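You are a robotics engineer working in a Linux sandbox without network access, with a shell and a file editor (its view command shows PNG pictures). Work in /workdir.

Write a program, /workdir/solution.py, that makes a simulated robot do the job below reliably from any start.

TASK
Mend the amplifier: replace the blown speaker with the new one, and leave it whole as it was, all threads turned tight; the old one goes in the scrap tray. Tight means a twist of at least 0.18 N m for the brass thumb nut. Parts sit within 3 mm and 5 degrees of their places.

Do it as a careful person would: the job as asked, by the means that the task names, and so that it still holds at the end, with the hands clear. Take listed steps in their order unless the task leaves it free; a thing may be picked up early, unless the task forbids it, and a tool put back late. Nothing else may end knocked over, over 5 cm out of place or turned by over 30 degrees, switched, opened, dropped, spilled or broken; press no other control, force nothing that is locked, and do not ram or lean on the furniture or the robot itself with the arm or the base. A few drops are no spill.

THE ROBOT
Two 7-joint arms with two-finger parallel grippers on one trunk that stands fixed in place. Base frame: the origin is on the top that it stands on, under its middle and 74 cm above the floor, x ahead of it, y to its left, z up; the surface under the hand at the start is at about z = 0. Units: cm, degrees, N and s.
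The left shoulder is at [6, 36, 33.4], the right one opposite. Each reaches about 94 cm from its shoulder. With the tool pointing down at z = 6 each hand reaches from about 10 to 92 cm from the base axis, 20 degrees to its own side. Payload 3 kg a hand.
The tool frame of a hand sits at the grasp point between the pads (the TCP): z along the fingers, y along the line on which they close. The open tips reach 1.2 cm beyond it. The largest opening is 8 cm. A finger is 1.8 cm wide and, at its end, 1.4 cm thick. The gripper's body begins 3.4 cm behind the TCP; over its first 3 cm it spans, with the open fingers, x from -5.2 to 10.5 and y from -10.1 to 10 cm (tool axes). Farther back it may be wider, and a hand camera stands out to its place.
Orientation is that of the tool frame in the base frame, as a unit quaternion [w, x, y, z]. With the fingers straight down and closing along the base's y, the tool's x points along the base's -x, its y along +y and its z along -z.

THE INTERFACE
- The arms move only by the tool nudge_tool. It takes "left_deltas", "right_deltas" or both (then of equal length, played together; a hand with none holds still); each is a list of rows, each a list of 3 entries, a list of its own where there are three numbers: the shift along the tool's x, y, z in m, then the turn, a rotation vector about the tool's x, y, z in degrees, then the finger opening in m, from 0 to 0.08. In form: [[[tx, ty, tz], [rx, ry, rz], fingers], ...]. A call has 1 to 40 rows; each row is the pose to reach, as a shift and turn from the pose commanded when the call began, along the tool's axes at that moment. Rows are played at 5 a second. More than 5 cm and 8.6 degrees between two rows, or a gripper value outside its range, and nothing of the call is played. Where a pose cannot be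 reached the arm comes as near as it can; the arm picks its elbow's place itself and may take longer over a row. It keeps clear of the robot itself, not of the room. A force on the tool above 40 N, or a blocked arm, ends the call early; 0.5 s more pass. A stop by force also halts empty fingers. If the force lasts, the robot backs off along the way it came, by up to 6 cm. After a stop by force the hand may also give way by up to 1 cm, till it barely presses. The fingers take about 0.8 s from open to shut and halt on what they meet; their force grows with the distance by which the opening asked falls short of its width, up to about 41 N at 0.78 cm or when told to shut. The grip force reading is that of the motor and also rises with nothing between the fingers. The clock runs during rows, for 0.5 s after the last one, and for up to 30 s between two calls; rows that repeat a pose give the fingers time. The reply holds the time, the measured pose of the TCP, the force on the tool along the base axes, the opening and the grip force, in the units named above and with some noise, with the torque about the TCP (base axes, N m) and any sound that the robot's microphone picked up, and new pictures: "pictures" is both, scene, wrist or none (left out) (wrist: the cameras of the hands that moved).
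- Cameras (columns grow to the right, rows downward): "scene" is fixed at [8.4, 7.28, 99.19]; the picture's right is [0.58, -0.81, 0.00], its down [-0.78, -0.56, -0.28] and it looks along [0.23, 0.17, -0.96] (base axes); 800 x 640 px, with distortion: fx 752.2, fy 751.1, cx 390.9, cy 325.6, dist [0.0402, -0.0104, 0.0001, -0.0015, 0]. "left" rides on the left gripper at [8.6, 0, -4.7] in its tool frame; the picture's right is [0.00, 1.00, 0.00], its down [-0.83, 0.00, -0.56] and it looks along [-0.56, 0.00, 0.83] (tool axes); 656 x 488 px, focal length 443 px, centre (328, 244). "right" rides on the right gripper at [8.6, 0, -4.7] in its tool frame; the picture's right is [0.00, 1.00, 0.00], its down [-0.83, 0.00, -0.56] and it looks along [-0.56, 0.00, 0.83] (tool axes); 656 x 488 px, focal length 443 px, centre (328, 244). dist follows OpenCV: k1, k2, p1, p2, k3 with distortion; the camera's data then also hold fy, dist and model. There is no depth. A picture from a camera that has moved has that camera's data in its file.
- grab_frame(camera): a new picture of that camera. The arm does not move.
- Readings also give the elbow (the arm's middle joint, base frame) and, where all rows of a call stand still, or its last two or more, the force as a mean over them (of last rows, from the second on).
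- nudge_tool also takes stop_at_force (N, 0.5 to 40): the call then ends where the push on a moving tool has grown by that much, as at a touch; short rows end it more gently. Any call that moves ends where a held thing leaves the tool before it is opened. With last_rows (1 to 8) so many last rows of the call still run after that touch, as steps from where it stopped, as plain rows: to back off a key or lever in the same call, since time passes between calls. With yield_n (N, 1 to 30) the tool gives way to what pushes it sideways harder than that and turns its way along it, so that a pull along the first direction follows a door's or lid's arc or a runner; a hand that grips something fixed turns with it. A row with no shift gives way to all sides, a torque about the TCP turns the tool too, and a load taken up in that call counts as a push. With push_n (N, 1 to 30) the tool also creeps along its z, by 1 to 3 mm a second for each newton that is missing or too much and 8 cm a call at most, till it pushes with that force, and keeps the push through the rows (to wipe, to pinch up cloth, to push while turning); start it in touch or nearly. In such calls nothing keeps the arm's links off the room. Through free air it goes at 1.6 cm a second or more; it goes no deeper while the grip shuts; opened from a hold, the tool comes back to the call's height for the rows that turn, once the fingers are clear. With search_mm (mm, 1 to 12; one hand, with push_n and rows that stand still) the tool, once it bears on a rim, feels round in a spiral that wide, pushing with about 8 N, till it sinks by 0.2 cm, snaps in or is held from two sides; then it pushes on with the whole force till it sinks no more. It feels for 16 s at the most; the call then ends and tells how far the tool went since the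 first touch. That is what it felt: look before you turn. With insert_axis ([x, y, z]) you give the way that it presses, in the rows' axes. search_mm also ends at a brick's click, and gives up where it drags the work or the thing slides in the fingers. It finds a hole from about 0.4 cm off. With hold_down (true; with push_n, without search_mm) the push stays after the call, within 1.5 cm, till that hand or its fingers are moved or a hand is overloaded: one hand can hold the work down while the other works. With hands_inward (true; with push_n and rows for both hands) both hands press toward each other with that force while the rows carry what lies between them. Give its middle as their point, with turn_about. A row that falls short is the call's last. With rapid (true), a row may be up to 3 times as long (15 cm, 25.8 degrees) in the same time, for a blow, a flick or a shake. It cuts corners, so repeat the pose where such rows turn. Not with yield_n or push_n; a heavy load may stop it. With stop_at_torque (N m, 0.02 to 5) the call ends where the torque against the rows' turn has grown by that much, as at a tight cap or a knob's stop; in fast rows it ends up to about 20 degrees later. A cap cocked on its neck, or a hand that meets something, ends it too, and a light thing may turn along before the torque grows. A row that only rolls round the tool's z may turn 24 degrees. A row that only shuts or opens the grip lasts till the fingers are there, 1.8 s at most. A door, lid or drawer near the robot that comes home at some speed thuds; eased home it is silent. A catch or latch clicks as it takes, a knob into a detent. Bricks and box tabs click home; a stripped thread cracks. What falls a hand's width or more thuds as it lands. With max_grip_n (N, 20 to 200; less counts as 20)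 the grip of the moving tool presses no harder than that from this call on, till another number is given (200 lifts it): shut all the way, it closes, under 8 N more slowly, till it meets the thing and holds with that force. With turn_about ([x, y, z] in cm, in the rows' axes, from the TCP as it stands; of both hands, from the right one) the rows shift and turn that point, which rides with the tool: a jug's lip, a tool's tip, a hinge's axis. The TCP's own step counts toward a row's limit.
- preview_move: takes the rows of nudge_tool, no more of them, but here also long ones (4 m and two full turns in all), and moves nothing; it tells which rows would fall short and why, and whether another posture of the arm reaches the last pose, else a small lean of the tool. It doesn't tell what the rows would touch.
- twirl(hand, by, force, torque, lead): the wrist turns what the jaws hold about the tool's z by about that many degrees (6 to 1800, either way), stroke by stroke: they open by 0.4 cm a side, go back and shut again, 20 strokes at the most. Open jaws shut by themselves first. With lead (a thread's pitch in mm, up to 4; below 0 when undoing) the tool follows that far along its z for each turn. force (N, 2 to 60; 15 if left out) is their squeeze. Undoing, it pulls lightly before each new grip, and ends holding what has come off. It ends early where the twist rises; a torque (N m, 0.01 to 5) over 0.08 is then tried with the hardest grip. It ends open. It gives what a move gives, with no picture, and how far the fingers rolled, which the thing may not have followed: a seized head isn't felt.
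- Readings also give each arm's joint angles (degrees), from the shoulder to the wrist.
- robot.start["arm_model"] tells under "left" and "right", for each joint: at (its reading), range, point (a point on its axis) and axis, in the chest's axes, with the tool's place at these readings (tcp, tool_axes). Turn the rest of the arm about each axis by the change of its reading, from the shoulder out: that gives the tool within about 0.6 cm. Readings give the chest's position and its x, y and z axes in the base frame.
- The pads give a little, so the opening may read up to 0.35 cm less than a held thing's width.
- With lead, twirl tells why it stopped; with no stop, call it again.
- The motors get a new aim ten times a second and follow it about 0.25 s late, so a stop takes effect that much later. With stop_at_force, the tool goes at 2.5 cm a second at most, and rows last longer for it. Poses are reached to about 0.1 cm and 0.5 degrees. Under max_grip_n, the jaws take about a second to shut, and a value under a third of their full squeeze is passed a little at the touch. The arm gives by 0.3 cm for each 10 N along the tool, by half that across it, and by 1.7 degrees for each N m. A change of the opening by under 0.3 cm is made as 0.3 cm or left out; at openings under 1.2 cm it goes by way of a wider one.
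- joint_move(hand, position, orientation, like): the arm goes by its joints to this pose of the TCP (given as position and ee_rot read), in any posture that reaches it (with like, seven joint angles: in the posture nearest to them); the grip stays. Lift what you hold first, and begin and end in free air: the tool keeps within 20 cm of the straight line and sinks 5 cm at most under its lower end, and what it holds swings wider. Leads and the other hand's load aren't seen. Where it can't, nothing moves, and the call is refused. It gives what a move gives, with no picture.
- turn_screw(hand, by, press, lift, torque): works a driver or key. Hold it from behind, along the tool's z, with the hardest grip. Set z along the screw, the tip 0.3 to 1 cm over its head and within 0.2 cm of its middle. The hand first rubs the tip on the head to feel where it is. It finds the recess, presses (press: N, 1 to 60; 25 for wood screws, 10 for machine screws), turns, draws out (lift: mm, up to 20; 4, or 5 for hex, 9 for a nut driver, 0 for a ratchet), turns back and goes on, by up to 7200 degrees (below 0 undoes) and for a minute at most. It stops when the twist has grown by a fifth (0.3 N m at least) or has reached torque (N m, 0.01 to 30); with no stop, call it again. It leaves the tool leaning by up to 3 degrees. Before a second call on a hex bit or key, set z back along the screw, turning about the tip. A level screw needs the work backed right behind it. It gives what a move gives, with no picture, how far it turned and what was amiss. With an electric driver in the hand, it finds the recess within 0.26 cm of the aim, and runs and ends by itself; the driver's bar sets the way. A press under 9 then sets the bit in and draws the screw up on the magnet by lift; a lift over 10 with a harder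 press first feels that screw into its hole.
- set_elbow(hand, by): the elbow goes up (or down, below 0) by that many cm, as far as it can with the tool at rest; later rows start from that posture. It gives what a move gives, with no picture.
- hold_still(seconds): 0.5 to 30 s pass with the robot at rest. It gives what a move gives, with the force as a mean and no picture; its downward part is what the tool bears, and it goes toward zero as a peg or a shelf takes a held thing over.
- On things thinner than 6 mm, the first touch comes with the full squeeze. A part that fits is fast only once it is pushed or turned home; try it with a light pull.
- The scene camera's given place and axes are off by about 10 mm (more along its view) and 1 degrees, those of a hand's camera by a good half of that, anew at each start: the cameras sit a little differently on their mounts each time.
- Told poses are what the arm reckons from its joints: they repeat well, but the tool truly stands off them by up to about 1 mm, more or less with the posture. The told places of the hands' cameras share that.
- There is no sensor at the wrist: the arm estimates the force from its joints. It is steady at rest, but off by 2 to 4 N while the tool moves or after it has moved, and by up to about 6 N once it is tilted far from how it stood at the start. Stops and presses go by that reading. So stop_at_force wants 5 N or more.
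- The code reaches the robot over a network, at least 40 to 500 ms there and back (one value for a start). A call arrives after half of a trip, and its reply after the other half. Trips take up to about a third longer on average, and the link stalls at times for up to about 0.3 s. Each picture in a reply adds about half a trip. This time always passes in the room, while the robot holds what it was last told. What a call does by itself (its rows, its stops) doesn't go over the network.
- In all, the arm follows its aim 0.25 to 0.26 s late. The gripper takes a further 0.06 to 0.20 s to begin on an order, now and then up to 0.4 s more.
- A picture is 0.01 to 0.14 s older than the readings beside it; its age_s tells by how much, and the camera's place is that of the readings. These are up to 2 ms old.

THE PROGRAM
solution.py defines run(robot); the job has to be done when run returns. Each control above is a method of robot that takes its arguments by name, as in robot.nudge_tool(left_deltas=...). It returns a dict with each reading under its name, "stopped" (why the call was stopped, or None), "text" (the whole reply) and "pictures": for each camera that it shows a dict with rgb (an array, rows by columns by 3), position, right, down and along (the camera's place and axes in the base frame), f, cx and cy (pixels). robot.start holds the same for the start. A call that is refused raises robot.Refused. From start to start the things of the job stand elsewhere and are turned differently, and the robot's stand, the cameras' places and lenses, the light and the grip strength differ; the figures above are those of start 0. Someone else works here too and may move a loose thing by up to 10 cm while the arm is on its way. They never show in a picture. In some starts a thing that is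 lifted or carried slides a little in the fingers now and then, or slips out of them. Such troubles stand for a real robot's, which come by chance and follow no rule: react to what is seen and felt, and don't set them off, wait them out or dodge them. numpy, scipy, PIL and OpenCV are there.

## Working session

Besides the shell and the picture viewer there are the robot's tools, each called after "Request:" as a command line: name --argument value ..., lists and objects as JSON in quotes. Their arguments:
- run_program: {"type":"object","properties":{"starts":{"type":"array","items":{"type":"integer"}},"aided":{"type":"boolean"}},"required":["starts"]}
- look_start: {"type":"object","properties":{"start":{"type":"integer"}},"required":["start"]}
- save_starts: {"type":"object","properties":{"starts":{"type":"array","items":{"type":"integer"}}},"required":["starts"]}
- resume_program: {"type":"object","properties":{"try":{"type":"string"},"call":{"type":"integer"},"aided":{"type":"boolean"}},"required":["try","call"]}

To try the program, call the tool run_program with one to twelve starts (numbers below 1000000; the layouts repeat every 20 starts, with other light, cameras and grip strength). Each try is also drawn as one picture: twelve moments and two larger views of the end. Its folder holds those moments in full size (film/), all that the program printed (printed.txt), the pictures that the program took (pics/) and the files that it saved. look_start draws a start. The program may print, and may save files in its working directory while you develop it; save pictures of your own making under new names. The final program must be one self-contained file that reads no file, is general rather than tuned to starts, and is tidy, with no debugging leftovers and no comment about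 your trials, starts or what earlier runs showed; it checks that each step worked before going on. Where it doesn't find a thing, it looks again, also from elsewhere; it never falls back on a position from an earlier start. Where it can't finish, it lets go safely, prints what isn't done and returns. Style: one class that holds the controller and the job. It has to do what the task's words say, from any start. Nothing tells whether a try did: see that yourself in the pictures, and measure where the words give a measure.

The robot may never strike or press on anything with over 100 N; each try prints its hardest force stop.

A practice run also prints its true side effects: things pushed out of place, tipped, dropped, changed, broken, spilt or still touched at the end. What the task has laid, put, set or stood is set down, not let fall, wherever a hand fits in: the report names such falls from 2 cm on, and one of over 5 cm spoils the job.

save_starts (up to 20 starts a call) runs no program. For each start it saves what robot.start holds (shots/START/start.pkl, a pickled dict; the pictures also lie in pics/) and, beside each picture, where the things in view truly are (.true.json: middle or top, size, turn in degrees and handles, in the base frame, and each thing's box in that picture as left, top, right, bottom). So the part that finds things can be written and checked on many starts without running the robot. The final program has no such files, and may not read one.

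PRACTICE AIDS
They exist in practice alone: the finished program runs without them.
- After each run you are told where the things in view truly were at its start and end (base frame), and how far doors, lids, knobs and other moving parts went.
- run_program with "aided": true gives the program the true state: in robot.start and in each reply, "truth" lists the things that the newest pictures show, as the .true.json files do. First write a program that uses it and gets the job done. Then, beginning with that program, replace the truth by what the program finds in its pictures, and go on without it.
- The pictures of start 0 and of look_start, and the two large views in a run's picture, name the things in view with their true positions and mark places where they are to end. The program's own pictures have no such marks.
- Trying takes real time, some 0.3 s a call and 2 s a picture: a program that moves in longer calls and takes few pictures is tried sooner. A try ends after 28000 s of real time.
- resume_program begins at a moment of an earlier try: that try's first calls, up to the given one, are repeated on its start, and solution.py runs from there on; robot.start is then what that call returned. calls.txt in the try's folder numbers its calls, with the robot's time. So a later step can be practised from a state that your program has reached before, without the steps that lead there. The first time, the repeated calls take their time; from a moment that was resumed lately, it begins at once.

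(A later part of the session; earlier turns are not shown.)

```bash
cd /workdir && sed -n 330,760p main.py
```

```text
            return (red > 0.6) == (thing is self.old)
        if thing.toppled and (red > 0.42 or yellow < 0.55):
            return False
        return not (self.is_nut(thing) and any(
            np.linalg.norm(np.cross((nut.pose - pose)[:3, 3], self.sight(view, pose))) < 1.5
            for nut in self.nuts if nut is not thing))

    def with_terminal(self, view, speaker, pose):
        """The speaker's pose turned to the spoke that bears the terminal block, or None if that doesn't show."""
        mask = self.unhidden(view, speaker)
        poses = [pose @ self.frame(rz=60 * k) for k in range(6)]
        marks = np.array([self.scores(view, mask, self.terminal, each, np.zeros((1, 3)), 0.2)[0] for each in poses])
        best, second = np.sort(marks)[:-3:-1]
        return poses[marks.argmax()] if best > 0.5 and best - second > 0.25 else None

    def spot(self, view, thing, guess, span, turn, sigma=LOOSE):
        """Looks for a thing in one picture. Notes its pose and returns the fit, or None."""
        poses = (self.search(view, thing, rough, thing.step, 2, thing.step / 3)[0]
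                 for lift in (thing.lifts if span > 2 else (0,))
                 for rough in self.search(view, thing, self.raised(guess, lift), span, turn, thing.step))
        best, share = None, 0.7 if span > WIDE else 0.5
        for pose in chain(poses, [guess]):
            fit = self.fit(view, thing, pose, thing.step / 2, sigma)
            if fit.share > share and self.is_itself(view, thing, fit.pose):
                best, share = fit, fit.share
            if share > 0.8:
                break
        if best is None:
            return None
        pose = self.with_terminal(view, thing, best.pose) if thing is self.new and turn > 30 else best.pose
        thing.pose, thing.located = best.pose if pose is None else pose, pose is not None
        return best if thing.located else None

    def spot_cabinet(self, view):
        """Follows the small shifts of the cabinet; False if it isn't where it was."""
        standing = self.frame(*self.cabinet.pose[:2, 3], self.level, rz=self.heading(self.cabinet.pose))
        fit = self.fit(view, self.cabinet, standing, 0.3, STEADY)
        if fit.share > 0.45:
            self.cabinet.pose = fit.pose
        return fit.share > 0.45

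    def measure_grip(self, view):
        """Notes how the held part lies in the fingers; False if that doesn't show."""
        part, expected = self.held, view.tool @ self.grip
        fits = [self.fit(view, part, expected, 0.15, IN_HAND)]
        for drop in (0.0, 0.4, -0.4, 0.8, 1.2, 1.6):
            if drop < 0.5 or max(fit.share for fit in fits) < 0.65:
                pose = self.search(view, part, self.raised(expected, -drop), 0.9, 8, 0.12)[0]
                fits.append(self.fit(view, part, pose, 0.2, IN_HAND))
        best = max(fits, key=lambda fit: fit.share - 0.2 * np.linalg.norm((fit.pose - expected)[:3, 3]))
        if best.share < 0.55 or part.toppled:
            return False
        pose = self.upright(best.pose) if self.tilt(best.pose) < 2 else best.pose
        if self.is_nut(part):  # so small a thing tells its distance poorly
            sight = self.sight(view, pose)
            pose = self.frame(*(sight * ((expected - pose)[:3, 3] @ sight))) @ pose
        self.grip = np.linalg.inv(view.tool) @ pose
        return True

    def board_in_scene(self):
        """The middle of what the scene camera shows of the green board, or None."""
        picture = self.robot.start['pictures']['scene']
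        view = self.view_of(picture, np.eye(4), 0)
        view.camera[:3, 3] = picture['position']
        points = np.array([(x, y, BOARD) for x in range(10, 80) for y in range(-60, 61)])
        colours, inside = self.sample(view.log, self.project(view, points))
        green = inside & (colours[:, 1] - colours[:, 0] > 0.2) & (colours[:, 1] > colours[:, 2] - 0.05)
        return np.median(points[green], axis=0) if green.sum() > 100 else None

    def map_board(self, view):
        """Notes, on a 1 cm grid round the cabinet, where the board is bare but for the new speaker."""
        def hue(points):
            colours, inside = self.sample(view.log, self.project(view, self.apply(self.cabinet.pose, points)))
            return colours[..., 1:] - colours[..., :1], inside

        green = np.median(hue(self.box(-9, 13, 13.5, 0, 0, ANY, 0, 1.0)[:, :3])[0], axis=0)
        grid = np.array([[(x, y, 0) for y in range(-40, 41)] for x in range(-40, 41)])
        hues, inside = hue(grid)
        bare = inside & (np.linalg.norm(hues - green, axis=-1) < 0.3)
        bare = cv2.morphologyEx(bare.astype(np.uint8), cv2.MORPH_OPEN, np.ones((3, 3), np.uint8))
        whole = cv2.fillConvexPoly(bare.copy(), cv2.convexHull(cv2.findNonZero(bare)), 1)
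        bare |= whole & (np.linalg.norm(self.apply(self.cabinet.pose, grid) - self.new.pose[:3, 3], axis=-1) < 9)
        self.board = SimpleNamespace(bare=bare, away=cv2.distanceTransform(1 - whole, cv2.DIST_L2, 3),
                                     pose=self.upright(self.cabinet.pose) @ self.frame(-40.5, -40.5))
        self.front = np.percentile(self.apply(self.cabinet.pose, grid[bare > 0])[:, 0], 99)

    def off_board(self, points):
        return self.sample(self.board.away, self.apply(np.linalg.inv(self.board.pose), points)[..., 1::-1])[0]

    def in_cabinet(self, points):
        return (abs(self.apply(np.linalg.inv(self.cabinet.pose), points)[..., :2] - (2, 0)) < (8.5, 11)).all(-1)

    def ground(self, points):
        """The height of what lies below each point: the cabinet's floor, the tray's, the table or the board."""
        in_tray = (abs(self.apply(np.linalg.inv(self.tray.pose), points)[..., :2]) < 7.5).all(-1)
        return self.level + np.select([self.in_cabinet(points), in_tray, self.off_board(points) > 1.5],
                                      [FLOOR, TRAY_FLOOR, -BOARD])

    # ------------------------------------------------------------------ controller

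    @property
    def level(self):
        """The height of the work board, as the working arm reckons it."""
        return self.levels.get(self.hand, BOARD)

    def read(self, name):
        return self.reading[f'{self.hand}_{name}']

    def tool(self):
        w, x, y, z = self.read('ee_rot')
        return self.frame(*self.read('position'), *Rotation.from_quat([x, y, z, w]).as_rotvec(degrees=True))

    def shoulder(self, hand=None):
        return np.add(self.robot.start['arm_model'][hand or self.hand]['point'][0], self.robot.start['chest position'])

    def side(self):
        return 1 if self.hand == 'left' else -1

    def bearing(self, position):
        dx, dy, _ = position - self.shoulder()
        return np.degrees(np.arctan2(dy, dx))

    def middle_yaw(self, position):
        """The tool's heading there when the wrist is in the middle of its range."""
        return self.bearing(position) + self.side() * (WRIST_MIDDLE + self.swing[self.hand])

    def roll_of(self, pose):
        """How far the wrist is from the middle of its range at this pose of the tool."""
        return self.wrap(self.heading(pose) - self.middle_yaw(pose[:3, 3]))

    def rolled(self):
        """How far the wrist is from the middle of its range now."""
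        return self.side() * (self.read('joint angles')[6] - WRIST_MIDDLE)

    def range_to(self, pose, hand=None):
        return np.linalg.norm((pose[:3, 3] - self.shoulder(hand))[:2])

    def other_hand(self):
        return 'left' if self.hand == 'right' else 'right'

    def play(self, rows, **options):
        """Plays rows of (shift, turn, opening); True if they ran to their end."""
        deltas = [[[float(v) / 100 for v in shift], [float(v) for v in turn], opening / 100]
                  for shift, turn, opening in rows]
        self.reading = self.robot.nudge_tool(**{f'{self.hand}_deltas': deltas}, **options)
        self.opening[self.hand] = rows[-1][2]
        if self.held is not None and self.read('finger_gap') < self.held.width - 0.6:
            part, self.held = self.held, None
            part.pose = self.upright(self.tool() @ self.grip)
            part.pose[2, 3] = self.level
            raise LookupError(f'the {part.name} slipped out of the fingers')
        return not self.reading['stopped']

    def jaws(self, opening, **options):
        self.play([((0, 0, 0), (0, 0, 0), opening)], **options)

    def snapshot(self):
        self.jaws(self.opening[self.hand], pictures='wrist')
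        self.idle_force = self.read('contact_force')[2]
        return self.view_of(self.reading['pictures'][self.hand], self.tool(), self.read('finger_gap'))

    def load(self):
        """How much harder the tool is pulled down than in free air, where the last picture was taken."""
        return self.idle_force - self.read('contact_force')[2]

    def move(self, goal, step=3.0, **options):
        """Moves the tool straight to a pose, rolling the way that the wrist allows; True unless stopped."""
        start = self.tool()
        turn = self.middle_yaw(goal[:3, 3]) - self.middle_yaw(start[:3, 3]) - self.rolled()
        turn += self.wrap(self.heading(goal) - self.heading(start) - turn)
        lean = Rotation.from_matrix((self.frame(rz=turn) @ start)[:3, :3].T @ goal[:3, :3]).as_rotvec(degrees=True)
        shift = (goal - start)[:3, 3]
        count = int(max(np.linalg.norm(shift) / step, (abs(turn) + np.linalg.norm(lean)) / 8)) + 1
        path = []
        for part in np.linspace(0, 1, count + 1):
            path.append(self.frame(rz=part * turn) @ start @ self.frame(0, 0, 0, *(part * lean)))
            path[-1][:3, 3] = start[:3, 3] + part * shift
        for first in range(0, count, 40):
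            steps = [np.linalg.inv(path[first]) @ pose for pose in path[first + 1:first + 41]]
            rows = [(each[:3, 3], Rotation.from_matrix(each[:3, :3]).as_rotvec(degrees=True), self.opening[self.hand])
                    for each in steps]
            if not self.play(rows, **options):
                return False
        return True

    def raised(self, pose, height):
        return self.frame(z=height) @ pose

    def travel(self, goal):
        """Goes up, across above everything on the board, and down to a pose in free air."""
        clear = self.level + HIGHEST + 1.8 + (self.held.rise if self.held is not None else TIP)
        below, drop = clear - self.tool()[2, 3], clear - goal[2, 3]
        stops = [self.raised(self.tool(), below)] if below > 0.5 else []
        stops.append(self.raised(goal, drop) if drop > 0.5 else goal)
        if not all(self.move(pose) for pose in stops) or (drop > 0.5 and self.feel(goal, 12) > 0.5):
            raise LookupError('the arm was stopped on its way')

    def feel(self, goal, force, overshoot=0.0):
        """Moves slowly up or down to a pose while the way is free; returns how far short the tool ends.

        With an overshoot, a touch is expected at the pose, and the tool creeps up to so far past it.
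        """
        for _ in range(4):
            before = self.tool()[2, 3]
            free = self.move(self.raised(goal, -overshoot), 0.2 if overshoot else 0.4, stop_at_force=force)
            short = (self.tool()[2, 3] - goal[2, 3]) * np.sign(before - goal[2, 3])
            if free or short < 0.15 or abs(before - self.tool()[2, 3]) < 0.08:
                break
        return short

    def roll(self, angle, opening, sink=0.0, pace=22, **options):
        """Sets the jaws and then rolls the tool, clockwise as seen from above, sinking by so much."""
        count = int(abs(angle) / pace) + 1
        rows = [((0, 0, sink * k / count), (0, 0, angle * k / count), opening) for k in range(count + 1)]
        return self.play(rows, **options)

    def rise(self):
        self.move(self.raised(self.tool(), max(0, REST_HEIGHT - self.tool()[2, 3])))

    def set_posture(self, swing):
        """High above the work, puts the elbow straight up, or swings it inward by this angle."""
        self.rise()
        position = self.tool()[:3, 3]
        x, y, z, w = Rotation.from_matrix(self.downward(position, self.bearing(position))[:3, :3]).as_quat()
        like = [-self.side() * self.bearing(position) - 0.95 * swing, -20 - 0.85 * swing, 0.75 * swing,
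                self.read('joint angles')[3], 0.7 * swing, 80, -0.6 * swing]
        try:
            self.reading = self.robot.joint_move(hand=self.hand, position=position.tolist(),
                                                 orientation=[w, x, y, z], like=[float(a) for a in like])
            self.swing[self.hand] = swing
        except self.robot.Refused as refusal:
            print(f'The arm keeps its posture: {refusal}')

    def keep_swing(self):
        """Lowers a swung elbow that has crept up again."""
        excess = self.read('elbow')[2] - self.shoulder()[2] - 22
        if self.swing[self.hand] and excess > 2:
            self.reading = self.robot.set_elbow(hand=self.hand, by=-float(excess))

    def rest(self):
        """Takes the hand up and out to its own side."""
        self.rise()
        position = (self.shoulder()[0] + 34, self.cabinet.pose[1, 3] + 42 * self.side(), REST_HEIGHT)
        self.move(self.downward(position, 0))
        if self.swing[self.hand] or abs(self.read('joint angles')[2]) > 45:
            self.set_posture(0)

    def use(self, hand):
        """Makes this hand the working one."""
        if hand != self.hand:
            self.rest()
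            self.hand = hand
        if hand not in self.mount:
            self.calibrate()

    # ------------------------------------------------------------------ planning

    def hands_for(self, pose):
        """The hand that works best at a place, and the other one."""
        return sorted(('left', 'right'), key=lambda hand: max(3 * (self.range_to(pose, hand) - 68),
                                                              45 - self.range_to(pose, hand)))

    def obstacles(self, without=None):
        things = [self.cabinet, self.tray, self.bar, self.old, self.new, *self.nuts]
        points = [self.apply(thing.pose, thing.body[:, :3]) for thing in things
                  if thing is not without and thing.pose is not None]
        points.append(self.apply(self.cabinet.pose, [(0, y, STUD_TOP) for y in (-STUD_Y, STUD_Y)]))
        return np.vstack(points)

    def crowding(self, tool, obstacles, opening):
        """0 if the hand has room at this pose, and more than CROWDED if it would touch something."""
        x, y, z = self.apply(np.linalg.inv(tool), obstacles).T
        palm = np.maximum(abs(x - 2.65) - 7.85, abs(y) - 10.1)[z < 0.35 - PALM]
        half = 0.75 + 0.18 * (TIP - z)
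        fingers = np.maximum(abs(x) - 1.05, abs(abs(y) - opening / 2 - half) - half)[z < TIP]
        return sum(10 * max(0, 0.5 - room) + max(0, 1.0 - room)
                   for room in (palm.min(initial=9) - 0.3, fingers.min(initial=9)))

    def strain(self, tool, obstacles=NOWHERE, opening=0.0):
        """How unfit a pose of the tool is: 0 if it is in easy reach and the hand has room."""
        reach = np.linalg.norm(self.apply(tool, (0, 0, -FLANGE)) - self.shoulder())
        cost = max(0, 35 - reach) / 3 + max(0, reach - 78) + max(0, abs(self.roll_of(tool)) - ROLL_RANGE)
        cost += max(0, CRAMPED - self.range_to(tool, self.other_hand())) / 3
        corners = self.apply(tool, HAND_CORNERS)
        cost += max(0, np.minimum(corners[:, 0] - self.front - 1, 30 - corners[:, 2]).max())
        return cost + self.crowding(tool, obstacles, opening)

    def grasp(self, part, pose, turn, lean=0.0, shift=0.0):
        """The tool's pose for gripping a part; a leaning hand stays higher, as a corner of its fingers dips."""
        dip = max(0, 0.9 * np.sin(np.radians(lean)) - TIP * (1 - np.cos(np.radians(lean))))
        return self.downward(self.apply(pose, (0, shift, part.rise + dip)), self.heading(pose) + turn, lean)

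    def best_grasp(self, part, goal=None, grips=((0, 0),)):
        """The way to grip a part that suits both where it lies and where it is to go."""
        obstacles = self.obstacles(part)
        poses = [part.pose] if goal is None or not part.period else [part.pose, goal]

        def cost(way):
            turn, lean, shift = way
            askew = self.wrap(turn - 90, 180) / 60 if part.toppled else 0
            return askew ** 2 + lean / 100 + abs(shift) / 10 + sum(
                self.strain(tool, obstacles, part.open) + (self.roll_of(tool) / 200) ** 2
                for tool in (self.grasp(part, pose, *way) for pose in poses))

        turns = (90, 270) if part is self.bar else range(0, 360, 10)
        return self.grasp(part, part.pose, *min(((turn, *grip) for turn in turns for grip in grips), key=cost))

    def free_place(self, part, taken=NOWHERE, reserved=NOWHERE):
        """A bare place on the board, near the part's own, where the hand has room to set it down.

        The part keeps away from taken and from reserved points, the hand only from taken ones.
        """
        rim = np.c_[part.sketch[:, :2] + 0.4 * part.sketch[:, 4:6], np.zeros(len(part.sketch))]
        obstacles = np.vstack([self.obstacles(part), taken])
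        avoided = np.vstack([obstacles, reserved])[:, :2]
        best, lowest = None, np.inf
        for x, y in np.argwhere(self.board.bare):
            for yaw in (0, 90) if part is self.bar else (0,):
                local = self.frame(x + 0.5, y + 0.5, rz=yaw)
                pose = self.board.pose @ local
                cost = np.linalg.norm((pose - part.pose)[:2, 3]) / 10
                if cost > lowest or not self.sample(self.board.bare, self.apply(local, rim)[:, 1::-1])[0].all():
                    continue
                if np.linalg.norm(self.apply(pose, rim)[:, None, :2] - avoided, axis=2).min() < 0.8:
                    continue
                for turn in (90, 270) if part is self.bar else range(0, 360, 30):
                    tool = self.grasp(part, pose, turn)
                    total = cost + self.strain(tool, obstacles, part.open) + abs(self.roll_of(tool)) / 300
                    if total < lowest:
                        best, lowest = pose, total
        if best is None:
            raise RuntimeError(f'there is no room on the board for the {part.name}')
        return best

    def viewpoint(self, target, distance, yaw, lean):
        """The tool's pose from which the hand camera looks at a point."""
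        tool = self.downward((0, 0, 0), yaw, lean)
        along = self.apply(tool @ self.frame(ry=-CAMERA_LEAN), UP)
        tool[:3, 3] = target - distance * along - self.apply(tool, CAMERA_AT)
        return tool

    def look(self, target, distance, yaws=range(0, 360, 30), lean=CAMERA_LEAN):
        """Takes a picture of a point, from the easiest of the given headings."""
        roll = self.roll_of(self.tool())
        options = [(self.viewpoint(target, distance, yaw, each), abs(each - lean) / 30)
                   for yaw in yaws for each in (0, 17, CAMERA_LEAN)]
        self.travel(min(options, key=lambda o: self.strain(o[0]) + o[1] + abs(self.roll_of(o[0]) - roll) / 200)[0])
        return self.snapshot()

    # ------------------------------------------------------------------ finding things

    def calibrate(self):
        """Finds how this hand's camera sits on its mount, from pictures of the cabinet from several sides."""
        self.mount[self.hand] = np.zeros(6)
        sightings = []
        for roll, lean, distance in ((-45, 34, 44), (-45, 34, 25), (-125, 0, 25), (-45, 17, 28), (45, 0, 26),
                                     (130, 0, 34), (130, 17, 25)):
            middle = self.apply(self.cabinet.pose, (2, 0, HIGHEST))
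            view = self.look(middle, distance, [self.middle_yaw(middle) - self.side() * roll], lean)
            fit = self.spot(view, self.cabinet, self.upright(self.cabinet.pose), 2.9, 4, UNCALIBRATED)
            if fit is None:
                sightings = []
                self.find(self.cabinet)
                continue
            sightings.append(fit.edges)
            self.solve_mount(sightings)
        if len(sightings) < 4:
            del self.mount[self.hand]
            raise LookupError('the cabinet was seen from too few sides')

    def solve_mount(self, sightings):
        guess = self.upright(self.cabinet.pose)

        def residuals(values):
            mount, pose = self.frame(*values[:6]), guess @ self.frame(*values[6:9], rz=values[9])
            misses = [self.misses(edges, pose, edges.view.told @ mount) for edges in sightings]
            return np.r_[0.25 * self.soften(np.concatenate(misses), 2.5) * 2.5, values[:6] / 0.6,
                         (pose[2, 3] - BOARD) / 0.2]

        values = least_squares(residuals, np.r_[self.mount[self.hand], np.zeros(4)], max_nfev=60).x
        self.mount[self.hand] = values[:6]
        self.cabinet.pose = guess @ self.frame(*values[6:9], rz=values[9])
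        self.levels[self.hand] = self.cabinet.pose[2, 3]

    def find(self, thing, turn=180):
        """Looks for a thing above its last known place, then from higher up and all round; returns the picture."""
        for distance, dx, dy in ((34, 0, 0), (46, 0, 0), (40, 0, 16), (40, 0, -16), (40, -10, 0), (28, 0, 0)):
            guess = self.upright(self.cabinet.pose if thing.pose is None else thing.pose)
            guess[2, 3] = self.level
            view = self.look(guess[:3, 3] + (dx, dy, 0), distance)
            for shape in thing.shapes:
                vars(thing).update(shape)
                if self.spot(view, thing, guess, 30, 45 if thing is self.cabinet else turn):
                    return view
        raise RuntimeError(f'the {thing.name} was not found')

    def survey(self):
        """Finds the cabinet, the tray and room on the board."""
        guess = self.board_in_scene()
        places = ([] if guess is None else [guess]) + [np.array([35, y, BOARD]) for y in (0, 30, -30)]
        whole = SimpleNamespace(**vars(self.cabinet))
        whole.sketch = np.vstack([whole.sketch, self.moved(self.bar.sketch[::2], lift=BAR_LEVEL)])
        for place in places:
            self.cabinet.pose = self.frame(*place)
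            looker, self.hand = self.hands_for(self.cabinet.pose)
            self.rest()
            self.hand = looker
            self.rise()
            if self.spot(self.look(place, 48, [0]), whole, self.frame(*place), 20, 180, UNCALIBRATED):
                break
        else:
            raise RuntimeError('the amplifier was not found')
        self.cabinet.pose = whole.pose
        self.worker = self.hands_for(whole.pose)[0]
        self.use(self.worker)
        view = self.look(self.apply(self.cabinet.pose, (2, 0, 0)), 50, [self.heading(self.cabinet.pose)])
        for thing in (self.tray, self.new):
            if not self.spot(view, thing, self.upright(self.cabinet.pose), 36, thing.period / 2):
                self.find(thing, thing.period / 2)
        self.map_board(view)
        self.rest()
        for part in (self.old, self.bar, *self.nuts):
            part.pose, part.located = self.seat(part), True
        self.new.located = False

    def seat(self, part):
        """Where a part belongs in the cabinet."""
        if self.is_nut(part):
            return self.cabinet.pose @ self.frame(0, part.stud, NUT_LEVEL)
        return self.cabinet.pose @ self.frame(z=BAR_LEVEL if part is self.bar else FLOOR)
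```

```bash
cd /workdir && sed -n 760,1163p main.py
```

```text
    def misfit(self, part):
        """How far a part is from its seat: sideways, in height, turned and tilted."""
        error = np.linalg.inv(self.seat(part)) @ part.pose
        turn = self.wrap(self.heading(error), 180 if part is self.bar else 360) if part.period else 0
        return np.array([np.hypot(*error[:2, 3]), abs(error[2, 3]), abs(turn), self.tilt(error)])

    def is_seated(self, part):
        return (self.misfit(part) < (0.25, 0.3, 3.5, 4)).all()

    def is_scrapped(self):
        return (abs((np.linalg.inv(self.tray.pose) @ self.old.pose)[:3, 3]) < (2.6, 2.6, 1.2)).all()

    # ------------------------------------------------------------------ handling parts

    def resting(self, part):
        """The part's pose, upright and on the surface that it evidently stands on."""
        pose = self.upright(part.pose)
        levels = np.array([self.level, self.ground(pose[:3, 3]), self.seat(part)[2, 3]])
        if abs(levels - pose[2, 3]).min() < 0.3:
            pose[2, 3] = levels[abs(levels - pose[2, 3]).argmin()]
        return pose

    def approach(self, part, goal):
        """Brings the open hand above a part and sees that it is there; returns the pose to grip it in."""
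        part.pose = expected = self.resting(part)
        tool = self.best_grasp(part, goal)
        view = self.hover(part, tool)
        if not self.spot(view, part, expected, 1.5, 10) or np.linalg.norm((part.pose - expected)[:3, 3]) > 1.0:
            raise LookupError(f'the {part.name} is not where it was')
        part.pose = self.resting(part)
        return part.pose @ np.linalg.inv(expected) @ tool

    def hover(self, part, tool):
        self.opening[self.hand], part.located = part.open, False
        self.travel(self.raised(tool, HOVER))
        return self.snapshot()

    def take(self, part, tool):
        """Lowers the open fingers round a part, shuts them and lifts it."""
        part.located = False
        if self.feel(tool, 8) < 0.65:
            self.jaws(part.squeeze)
            if -0.3 < self.read('finger_gap') - part.width < (1.7 if part.toppled else 0.3):
                if not self.lift(part):
                    raise LookupError(f'the {part.name} is stuck')
                return
            self.jaws(part.open)
        self.move(self.raised(self.tool(), HOVER))
        raise LookupError(f'the fingers missed the {part.name}')

    def lift(self, part):
        """Lifts the part that the fingers have shut on clear of where it was; False if it doesn't come alone."""
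        start = self.tool()
        self.held, self.grip = part, np.linalg.inv(start) @ part.pose
        if self.feel(self.raised(start, 2.8), 14) < 0.5 and self.load() < 9:
            return True
        self.feel(start, 14)
        self.release()
        return False

    def locate(self, part):
        """Turns to the hand that is to take a part, and looks for the part unless it is known where it lies."""
        if part is not self.new:
            self.use(self.worker)
        elif not self.in_cabinet(part.pose[:3, 3]):
            self.use(self.hands_for(part.pose)[0])
        if not part.located:
            self.find(part)

    def is_awkward(self, part):
        """Whether an upright hand can't take a part as it lies."""
        if part.toppled or self.in_cabinet(part.pose[:3, 3]):
            return part.toppled
        if part.magnet:
            return self.range_to(part.pose) < CRAMPED
        return self.strain(self.best_grasp(part), self.obstacles(part), part.open) > CROWDED

    def pick(self, part, goal):
        if self.held is part:
            return
        self.locate(part)
        if self.is_awkward(part):
            self.draw_out(part)
            self.locate(part)
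        if part.toppled:
            raise LookupError(f'the {part.name} still stands on its rim')
        if part.magnet and self.range_to(goal) < CRAMPED:
            self.set_posture(SWING)
        self.take(part, self.approach(part, goal))

    def draw_out(self, part):
        """Moves an awkwardly lying part to a free place; a nut that stands on its rim is tipped over there."""
        part.pose = self.resting(part)
        if self.strain(self.best_grasp(part, None, part.awkward_grips), self.obstacles(part), part.open) > CROWDED:
            self.use(self.other_hand())
            self.find(part)
        tool = self.best_grasp(part, None, part.awkward_grips)
        self.hover(part, tool)
        self.take(part, tool)
        if part.toppled:
            self.grip = np.linalg.inv(self.grasp(part, np.eye(4), 0, -8))
        self.park(part)

    def release(self):
        """Opens the fingers, rises and returns a picture of the part."""
        part, self.held = self.held, None
        part.pose = self.tool() @ self.grip
        self.jaws(self.read('finger_gap') + 1.2)
        self.move(self.raised(self.tool(), HOVER), 1.5)
        return self.snapshot()

    def carry(self, goal):
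        """Brings the held part to a pose and looks how it lies in the fingers; returns the picture."""
        part = self.held
        self.travel(goal @ np.linalg.inv(self.grip))
        view = self.snapshot()
        if not self.measure_grip(view):
            self.park(part)
            raise LookupError(f'the {part.name} did not lie in the fingers as it should')
        return view

    def park(self, part):
        """Lowers the held part onto its place outside the cabinet till it stands, and lets go."""
        if part.place is None:
            part.place = self.free_place(part)
        obstacles = self.obstacles(part)

        def cost(pose):
            tool = pose @ np.linalg.inv(self.grip)
            return self.strain(tool, obstacles, part.open) + abs(self.roll_of(tool) - self.rolled()) / 300

        goal = min((part.place @ self.frame(rz=turn) for turn in range(0, 360, 180 if part is self.bar else 10)),
                   key=cost)
        self.travel(self.raised(goal, 3.5) @ np.linalg.inv(self.grip))
        slack = 0.8 if self.measure_grip(self.snapshot()) else 2.5
        tool = goal @ np.linalg.inv(self.grip)
        self.feel(self.raised(tool, 1.0), 7)
        if self.feel(tool, 7, 0.6) > slack:
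            self.move(self.raised(self.tool(), HOVER))
            part.place = self.free_place(part, self.apply(goal, part.outline[:, :3]))
            raise LookupError(f'something is in the way of the {part.name}')
        view = self.release()
        if part.toppled or not self.spot(view, part, goal, 1.5, 10):
            self.find(part)

    def line_up(self, part, height):
        """Holds a part above its seat and measures both, in one picture if it can; returns the tool's goal."""
        if not self.spot_cabinet(self.carry(self.raised(self.turned_seat(part), height))):
            self.find(self.cabinet)
            self.spot_cabinet(self.carry(self.raised(self.turned_seat(part), height)))
        return self.turned_seat(part) @ np.linalg.inv(self.grip)

    def sits(self, part, view):
        """Whether a part is on its seat, by this picture or else by one from farther off."""
        if not (self.spot_cabinet(view) and self.spot(view, part, self.seat(part), 1.5, 10)):
            if not self.spot(self.find(self.cabinet), part, self.seat(part), 1.5, 10):
                return False
        return self.is_seated(part)

    def turned_seat(self, part):
        """The held part's goal; a nut is turned so that the wrist has room to screw it on."""
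        seat = self.upright(self.seat(part))
        if self.is_nut(part):
            seat = seat @ self.frame(rz=70 - self.roll_of(seat @ np.linalg.inv(self.grip)))
        return seat

    # ------------------------------------------------------------------ threads

    def thread_holds(self, nut):
        """Pulls lightly at the gripped nut to feel whether it is on the thread."""
        start, pulled = self.tool()[2, 3], 0
        for pull in (0.3, 0.1, 0.1, 0.15, 0.15):
            pulled += pull
            self.play([((0, 0, -pull), (0, 0, 0), nut.squeeze)] * 2)
            if self.load() > 5:
                break
            if self.tool()[2, 3] - start > 0.2:
                return False
        self.play([((0, 0, pulled), (0, 0, 0), nut.squeeze)])
        return True

    def round_nut(self, nut, level, yaw):
        """The pose of the tool round a nut whose foot is at this level of its stud."""
        return self.downward(self.apply(self.cabinet.pose, (0, nut.stud, level + nut.rise)), yaw)

    def regrip(self, nut, level, roll):
        """Opens the fingers and rolls them round the nut to the start of a stroke."""
        self.roll(self.rolled() - roll, nut.open)
        if not self.move(self.round_nut(nut, level, self.heading(self.tool()))):
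            raise LookupError('the hand was stopped at the nut')

    def reach_nut(self, nut):
        """Brings the open fingers round a nut on its stud; returns the level of the nut's foot."""
        self.use(self.worker)
        self.opening[self.hand] = nut.open
        for _ in range(3):
            yaw = self.middle_yaw(self.seat(nut)[:3, 3])
            self.travel(self.raised(self.round_nut(nut, NUT_LEVEL, yaw), 5))
            view = self.snapshot()
            if self.spot_cabinet(view) and self.spot(view, nut, self.seat(nut), 0.8, 0) and self.misfit(nut)[0] < 0.5:
                level = np.clip((np.linalg.inv(self.cabinet.pose) @ nut.pose)[2, 3], NUT_LEVEL, THREAD_START)
                if self.feel(self.round_nut(nut, level, yaw), 8) < 0.35:
                    return level
            self.find(self.cabinet)
        raise LookupError('the fingers could not be brought round the nut')

    def unscrew(self, nut):
        level = self.reach_nut(nut)
        for _ in range(16):
            self.regrip(nut, level, -STROKE / 2)
            self.roll(-STROKE, nut.squeeze, -PITCH * STROKE / 360)
            if abs(self.read('finger_gap') - nut.width) > 0.3:
                break
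            if not self.thread_holds(nut):
                nut.pose = self.upright(self.tool() @ self.frame(z=nut.rise, ry=180))
                nut.on_stud = nut.located = False
                if self.lift(nut):
                    return
                nut.on_stud = True
                break
            level = min(THREAD_START, level + PITCH * STROKE / 360)
        self.jaws(nut.open)
        raise LookupError('the nut did not come off')

    def start_on_stud(self, nut):
        """Slips the held nut over its stud and turns it till the thread has taken it."""
        for dx, dy in OFFSETS:
            tool = self.raised(self.line_up(nut, 3.5), THREAD_START - NUT_LEVEL) @ self.frame(dx, dy)
            if np.linalg.norm(self.grip[:3, 3] - nut.rise * UP) > 0.3:
                self.park(nut)
                raise LookupError('the nut has slid in the fingers')
            self.move(self.raised(tool, 1.3), 1.0)
            self.move(self.raised(tool, 0.65), 0.3)
            self.move(self.raised(tool, -0.08), 0.15)
            if self.tool()[2, 3] - tool[2, 3] < 0.27:
                self.roll(180, nut.squeeze, PITCH / 2)
                if self.thread_holds(nut):
                    self.held, nut.on_stud = None, True
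                    return
                self.roll(-200, nut.squeeze)
            self.feel(self.raised(self.tool(), 1.5), 12)
        self.park(nut)
        raise LookupError('the nut did not find its thread')

    def run_down(self, nut, level, angle):
        """Turns a nut on by one stroke, as long as it goes easily; returns the level that it has come to."""
        self.regrip(nut, level, STROKE / 2)
        sink = min(PITCH * angle / 360, level - NUT_LEVEL)
        return level - sink if self.roll(angle, nut.squeeze, sink, stop_at_torque=0.3) else NUT_LEVEL

    def twist(self, nut):
        """Turns the gripped nut on till it prises the jaws apart, and lets go; returns the twist that it bore."""
        narrowest = np.inf
        for _ in range(16):
            self.roll(4, nut.squeeze)
            narrowest = min(narrowest, self.read('finger_gap'))
            if narrowest < nut.width and self.read('finger_gap') > narrowest + 0.05:
                loaded = self.read('moment')[2]
                self.jaws(nut.open)
                return loaded - self.read('moment')[2]
        return 0.0

    def leave(self, nut):
        self.jaws(nut.open)
        self.move(self.raised(self.tool(), 4), 1.5)
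        nut.pose = self.seat(nut)

    # ------------------------------------------------------------------ the job

    def in_tray(self):
        return self.frame(*self.tray.pose[:2, 3], self.level + TRAY_FLOOR, rz=self.heading(self.old.pose))

    def plan_places(self):
        """Chooses where the bar and the nuts will wait; the bar comes last and leaves first."""
        taken = self.apply(self.in_tray(), self.old.body[:, :3])
        self.bar.place = self.free_place(self.bar, taken)
        fingers = self.box(-3.7, 3.7, 1.2, 0, 0, ANY, 0, 0.5)
        reserved = self.apply(self.bar.place, np.vstack([self.bar.body, fingers])[:, :3])
        for nut in self.nuts:
            nut.place = self.free_place(nut, taken, reserved)
            taken = np.vstack([taken, self.apply(nut.place, nut.body[:, :3])])

    def put_aside(self, part):
        """Takes a part to its waiting place, unless it has come to lie there."""
        if self.held is not part:
            self.locate(part)
            if not part.toppled and np.linalg.norm((part.pose - part.place)[:3, 3]) < 0.7:
                return
        self.pick(part, part.place)
        self.park(part)

    def take_off_nut(self, nut):
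        if nut.on_stud:
            self.unscrew(nut)
        self.put_aside(nut)

    def scrap_old(self):
        self.old.place = self.in_tray()
        self.pick(self.old, self.old.place)
        view = self.carry(self.frame(*(5 * self.tool()[:2, 0]), 11) @ self.old.place)
        if not self.spot(view, self.tray, self.upright(self.tray.pose), 2.9, 8):
            self.find(self.tray)
        self.old.place = self.in_tray()
        self.park(self.old)
        if not self.is_scrapped():
            raise LookupError('the blown speaker does not stand in the tray')

    def fit_part(self, part):
        """Puts the new speaker on its seat, or the clamp bar over the studs."""
        self.pick(part, self.seat(part))
        foot = FLOOR if part is self.new else BAR_LEVEL
        for dx, dy in OFFSETS[:8]:
            tool = self.line_up(part, HIGHEST + 2 - foot) @ self.frame(dx, dy)
            meeting = 1.0 if part is self.new else STUD_TOP - foot
            self.feel(self.raised(tool, meeting + 1.2), 10)
            self.keep_swing()
            self.move(self.raised(tool, meeting + 0.35), 0.3)
            if self.feel(tool, 11, 0.25) < 0.3:
                if not self.sits(part, self.release()):
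                    raise LookupError(f'the {part.name} does not sit right')
                return
            self.feel(self.raised(tool, meeting + 1.2), 14)
        raise LookupError(f'the {part.name} does not go down')

    def fit_nut(self, nut):
        if not nut.on_stud:
            self.pick(nut, self.seat(nut))
            self.start_on_stud(nut)
            level = THREAD_START - PITCH / 2
            while level > NUT_LEVEL + 2 * PITCH:
                level = self.run_down(nut, level, STROKE)
            self.leave(nut)

    def tighten_nut(self, nut):
        level = self.reach_nut(nut)
        for _ in range(12):
            level = self.run_down(nut, level, STROKE - 65)
            if level < NUT_LEVEL + 0.01 and self.twist(nut) > TIGHT:
                return self.leave(nut)
        self.leave(nut)
        raise LookupError('the nut did not come tight')

    def inspect(self):
        """Looks over the finished work."""
        view = self.find(self.cabinet)
        for part in (self.new, *self.nuts):
            if not self.sits(part, view):
                raise LookupError(f'the {part.name} does not sit right')
        self.find(self.old)
        self.find(self.tray)
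        if not self.is_scrapped():
            self.scrap_old()

    def attempt(self, step, *arguments):
        """Does a step, and does it again when something went amiss."""
        for _ in range(ATTEMPTS):
            try:
                return step(*arguments)
            except LookupError as trouble:
                print(f'{str(trouble).capitalize()}.')
        raise RuntimeError('a step failed again and again')

    def let_go(self):
        """Sets down what the hand holds, or opens it, and takes the hand away."""
        try:
            if self.held is not None:
                self.park(self.held)
        except (LookupError, RuntimeError):
            pass
        self.held = None
        self.jaws(min(8.0, self.read('finger_gap') + 1.1))

    def mend(self):
        first, second = self.nuts
        self.to_do = [
            ('find the amplifier', self.survey),
            ('find room for the parts', self.plan_places),
            ('take off the first nut', self.take_off_nut, first),
            ('take off the second nut', self.take_off_nut, second),
            ('take off the clamp bar', self.put_aside, self.bar),
            ('put the blown speaker in the tray', self.scrap_old),
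            ('fit the new speaker', self.fit_part, self.new),
            ('fit the clamp bar', self.fit_part, self.bar),
            ('fit the second nut', self.fit_nut, second),
            ('fit the first nut', self.fit_nut, first),
            ('tighten the first nut', self.tighten_nut, first),
            ('tighten the second nut', self.tighten_nut, second),
            ('check the first nut', self.tighten_nut, first),
            ('look over the work', self.inspect),
        ]
        try:
            while self.to_do:
                self.attempt(*self.to_do[0][1:])
                self.to_do.pop(0)
            print('The amplifier is mended.')
        except (RuntimeError, self.robot.Refused) as trouble:
            print(f'Stopped: {trouble}. Not done: {"; ".join(step[0] for step in self.to_do)}.')
            self.let_go()
        self.rest()


def run(robot):
    AmplifierRepair(robot).mend()
```

```bash
cd /workdir && cat dev/x_drop.py dev/wrap.py dev/log.py dev/build.sh dev/sum.sh dev/lib.py; ls runs | tail -8
```

```text
def _truth(s, name):
    return [(t['centre'], t['yaw'], t['tilt']) for t in s._truth if t['name'].startswith(name) and 'centre' in t]
_snap = _Dev.snapshot
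def _snapshot(s):
    v = _snap(s); s._truth = s.reading.get('truth') or []
    if getattr(s, '_report', None): print('   landed', _truth(s, s._report)); s._report = None
    return v
_Dev.snapshot = _snapshot
def _drop(s, part, x, y, z, name, lean=0, dx=0, dy=0):
    s.attempt(s.pick, part, part.place if part.place is not None else part.pose)
    t = s.downward((x, y, z), s.heading(s.tool()), lean)
    s.travel(t)
    d = np.linalg.inv(t)[:3, :3] @ (dx, dy, 0)
    s.held = None
    s.play([(d * k, (0, 0, 0), part.squeeze if k < 1 else part.open) for k in (0, 1, 2)])
    part.pose = s.frame(x, y, s.level); part.located = False; s._report = name
    print('drop', x, y, z, 'call', s.robot.n)
def _mend(s):
    s.attempt(s.survey); s.attempt(s.plan_places)
    nut = s.nuts[0]
    s.attempt(s.take_off_nut, nut)
    try:
        for a in [(28, 5.0, 12.5, 'brass'), (26, 6.9, 12.5, 'brass'), (22.4, 14, 12.5, 'brass'), (22.6, 20, 12.5, 'brass'), (29.2, 0, 12.5, 'brass'), (25, 7.1, 12.5, 'brass'), (20.5, 10, 12.5, 'brass')]:
            _drop(s, nut, *a)
            s.attempt(s.put_aside, nut)
            print('   back', s.robot.n, _truth(s, 'brass'))
        s.attempt(s.fit_nut, nut); s.attempt(s.tighten_nut, nut)
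    except RuntimeError as e: print(e); s.let_go()
    s.rest()
_Dev.mend = _mend

# ---------------- development wrapper (not in the final file)
import pickle as _pk, time as _tm, traceback as _tb, zlib as _z
np.set_printoptions(precision=2, suppress=True, linewidth=200)
class _Spy:
    def __init__(s, r): s.r = r; s.start = r.start; s.Refused = r.Refused; s.log = []; s.n = 0; s.views = []
    def __getattr__(s, name):
        f = getattr(s.r, name)
        def g(**k):
            out = f(**k); s.n += 1
            extra = [l for l in out['text'].split('\n') if l and not l.startswith(('left_', 'right_', 'chest', 'clock'))]
            h = 'left' if 'left_deltas' in k or k.get('hand') == 'left' else 'right'
            o = {a: b for a, b in k.items() if 'deltas' not in a}
            if h + '_position' in out:
                s.log.append('%d t=%.1f %s %s n=%d %s p=%s F=%s M=%s gap=%s g=%s j=%s el=%s %s' % (s.n, out['clock'], h[0], name[:5], len(k.get(h + '_deltas', [])), o, out[h + '_position'], out[h + '_contact_force'], out[h + '_moment'], out[h + '_finger_gap'], out[h + '_grasp_force'], [round(j) for j in out[h + '_joint angles']], [round(e) for e in out[h + '_elbow']], ' | '.join(extra)[:400]))
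            return out
        return g
def _ps(T):
    if T is None: return 'None'
    return '%s%s' % (T[:3, 3], Rotation.from_matrix(T[:3, :3]).as_euler('xyz', degrees=True).round(1))
class _Dev(AmplifierRepair):
    def say(s, *a): s.robot.log.append('   # ' + ' '.join(str(x) for x in a))
    def snapshot(s):
        v = super().snapshot(); p = s.reading['pictures'][s.hand]
        s.robot.views.append(dict(n=s.robot.n, hand=s.hand, pic={k: x for k, x in p.items() if k != 'rgb'}, png=cv2.imencode('.jpg', p['rgb'], [1, 97, cv2.IMWRITE_JPEG_SAMPLING_FACTOR, cv2.IMWRITE_JPEG_SAMPLING_FACTOR_444])[1], tool=v.tool, gap=v.gap, mount=s.mount.get(s.hand, np.zeros(6)).copy(), held=s.held and s.held.name, grip=s.grip, level=s.level, truth=s.reading.get('truth'),
            poses={k: t.pose for k, t in dict(cab=s.cabinet, tray=s.tray, bar=s.bar, old=s.old, new=s.new, n0=s.nuts[0], n1=s.nuts[1]).items()}))
        if s.reading.get('truth'): s.say('truth', [(t['name'][:7], t['centre'], t['yaw'], t['tilt']) for t in s.reading['truth'] if 'centre' in t and t['name'][:5] in ('brass', 'clamp', 'blown', 'new s', 'pract')])
        return v
    def fit(s, *a):
        f = super().fit(*a); s._f = f; s._sh = getattr(s, '_sh', []) + ['%.2f/%d' % (f.share, f.edges.seen)]; return f
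    def spot(s, view, thing, *a):
        s._sh = []; r = super().spot(view, thing, *a); s.say('spot', thing.name, bool(r), _ps(s._f.pose if not r else thing.pose), s._sh); return r
    def spot_cabinet(s, view):
        s._sh = []; r = super().spot_cabinet(view); s.say('cab', r, _ps(s._f.pose), s._sh); return r
    def measure_grip(s, view):
        s._sh = []
        try: super().measure_grip(view)
        finally: s.say('grip', s.held.name, _ps(s.grip @ s.frame(ry=180)), s._sh)
    def solve_mount(s, S):
        super().solve_mount(S); s.say('mount', s.mount[s.hand], _ps(s.cabinet.pose), [round(float(np.median(abs(s.misses(e, s.cabinet.pose, e.view.told @ s.frame(*s.mount[s.hand]))))), 2) for e in S])
    def misfit(s, part):
        r = super().misfit(part); s.say('misfit', part.name, r); return r
    def twist(s, *a):
        r = super().twist(*a); s.say('twist', r, s.read('finger_gap')); return r
    def attempt(s, step, *a):
        def logged(*a):
            s.say('STEP', step.__name__, s.robot.n)
            try: return step(*a)
            except Exception as e: s.say('TROUBLE', repr(e)); print('at call', s.robot.n, step.__name__, end=': '); raise
        return super().attempt(logged, *a)
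def run(robot):
    spy = _Spy(robot); job = _Dev(spy); t = _tm.process_time()
    try:
        job.mend()
        _after(job)
    except Exception: print(_tb.format_exc()[-900:])
    finally:
        open('log.txt', 'w').write('\n'.join(spy.log)); _pk.dump(spy.views, open('views.pkl', 'wb')); print('cpu', round(_tm.process_time() - t))
def _after(job): pass
import sys,re
run,a,b=sys.argv[1],int(sys.argv[2]),int(sys.argv[3]); mode=sys.argv[4] if len(sys.argv)>4 else ''
n=0
for l in open(f'/workdir/runs/{run}/log.txt'):
    l=l.rstrip()
    if not l.startswith(' '): n=int(l.split()[0])
    if not a<=n<=b: continue
    if l.startswith(' '):
        if 'truth' in l and 't' not in mode: continue
        print(l[:330]); continue
    if 'c' in mode: continue
    l=re.sub(r"\|? ?(left|right) joints allow[^|]*",'',l); l=re.sub(r"\|? ?[Pp]ictures?:? [^|]*",'',l)
    l=l.replace('nudge ','').replace('{} ','').replace("'stop_at_",'').replace("{'pictures': 'wrist'}",'PIC').replace(', ',',').replace('the commanded pose is now the measured one','').replace('the force on the tool changed by as much as you asked to stop at','force')
    if 'j' not in mode: l=re.sub(r" j=\S+ el=\S+",'',l)
    print(l[:260])
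cd /workdir; cat main.py dev/wrap.py $1 > solution.py; python -c "import ast;ast.parse(open('solution.py').read())"; python -m pyflakes main.py 2>/dev/null
for r in "$@"; do f=runs/$r/log.txt; echo $r tw $(grep "# twist" $f | awk '{printf "%.2f ", $3}') "| nut" $(grep -c "grip thumb nut" $f) "bar" $(grep -c "grip clamp" $f) "old" $(grep -c "grip blown" $f) "new" $(grep -c "grip new" $f) "reach" $(grep -c "out of reach" $f) "spotF" $(grep -c "# spot.* False" $f) "cabF" $(grep -c "# cab False" $f) $(grep "misfit new" $f | head -1 | cut -c24-); done
import sys, pickle, time; sys.path.insert(0,'/workdir')
import numpy as np, cv2
from types import SimpleNamespace as NS
from scipy.spatial.transform import Rotation as Rot
import main
np.set_printoptions(precision=2,suppress=True,linewidth=200)
def job(run=None):
    J=main.AmplifierRepair(NS(start=pickle.load(open('/workdir/shots/0/start.pkl','rb'))))
    if run: J.mount['right']=np.load(f'/workdir/out/mount_{run}.npy')
    return J
def view(J,run,n):
    p=pickle.load(open(f'/workdir/runs/{run}/v_{n}.pkl','rb')); q=p['q']
    T=np.eye(4); T[:3,:3]=Rot.from_quat([*q[1:],q[0]]).as_matrix(); T[:3,3]=p['tcp']
    v=J.view_of(p,T,p.get('gap',8)); v.truth=p.get('truth'); return v
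def show(J,T):
    e=Rot.from_matrix(T[:3,:3]).as_euler('xyz',degrees=True)
    return '%s %s'%(T[:3,3],e.round(1))
def draw(J,v,fits,thing=None,sc=1):
    im=np.clip(v.image,0,255).astype(np.uint8)
    if thing is not None: im[J.unhidden(v,thing)==0]//=2
    im=cv2.resize(im,None,fx=sc,fy=sc,interpolation=cv2.INTER_CUBIC)
    for th,T,*o in fits:
        P,cl=J.edge_points(v,th,o[0] if o else th.outline,T)
        for u in J.project(v,J.apply(T,P[cl]))*sc-0.5:
            if abs(u).max()<1e4: cv2.circle(im,(int(u[0]*16),int(u[1]*16)),20,(255,0,255),-1,cv2.LINE_AA,4)
    return im
def sheet(ims,cols,f='/workdir/out/a.jpg',sc=0.8):
    ims=[cv2.resize(i,None,fx=sc,fy=sc,interpolation=cv2.INTER_AREA) for i in ims]
    while len(ims)%cols: ims.append(0*ims[0])
    cv2.imwrite(f,np.vstack([np.hstack(ims[i:i+cols]) for i in range(0,len(ims),cols)])[...,::-1],[1,92])
def views(run):
    return {v['n']:v for v in pickle.load(open(f'/workdir/runs/{run}/views.pkl','rb'))}
def load(J,d):
    J.hand=d['hand']; J.mount[J.hand]=d['mount']; J.levels[J.hand]=d['level']
    p=dict(d['pic']); p['rgb']=cv2.imdecode(d['png'],1)
    T=dict(cab=J.cabinet,tray=J.tray,bar=J.bar,old=J.old,new=J.new,n0=J.nuts[0],n1=J.nuts[1])
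    for k,t in T.items(): t.pose=d['poses'][k]
    J.held=next((t for t in T.values() if t.name==d['held']),None); J.grip=d['grip']
    return J.view_of(p,d['tool'],d['gap'])
019_start30
019_start32
019_start34
019_start35
019_start38
019_start39
020_start2
020_start21
```

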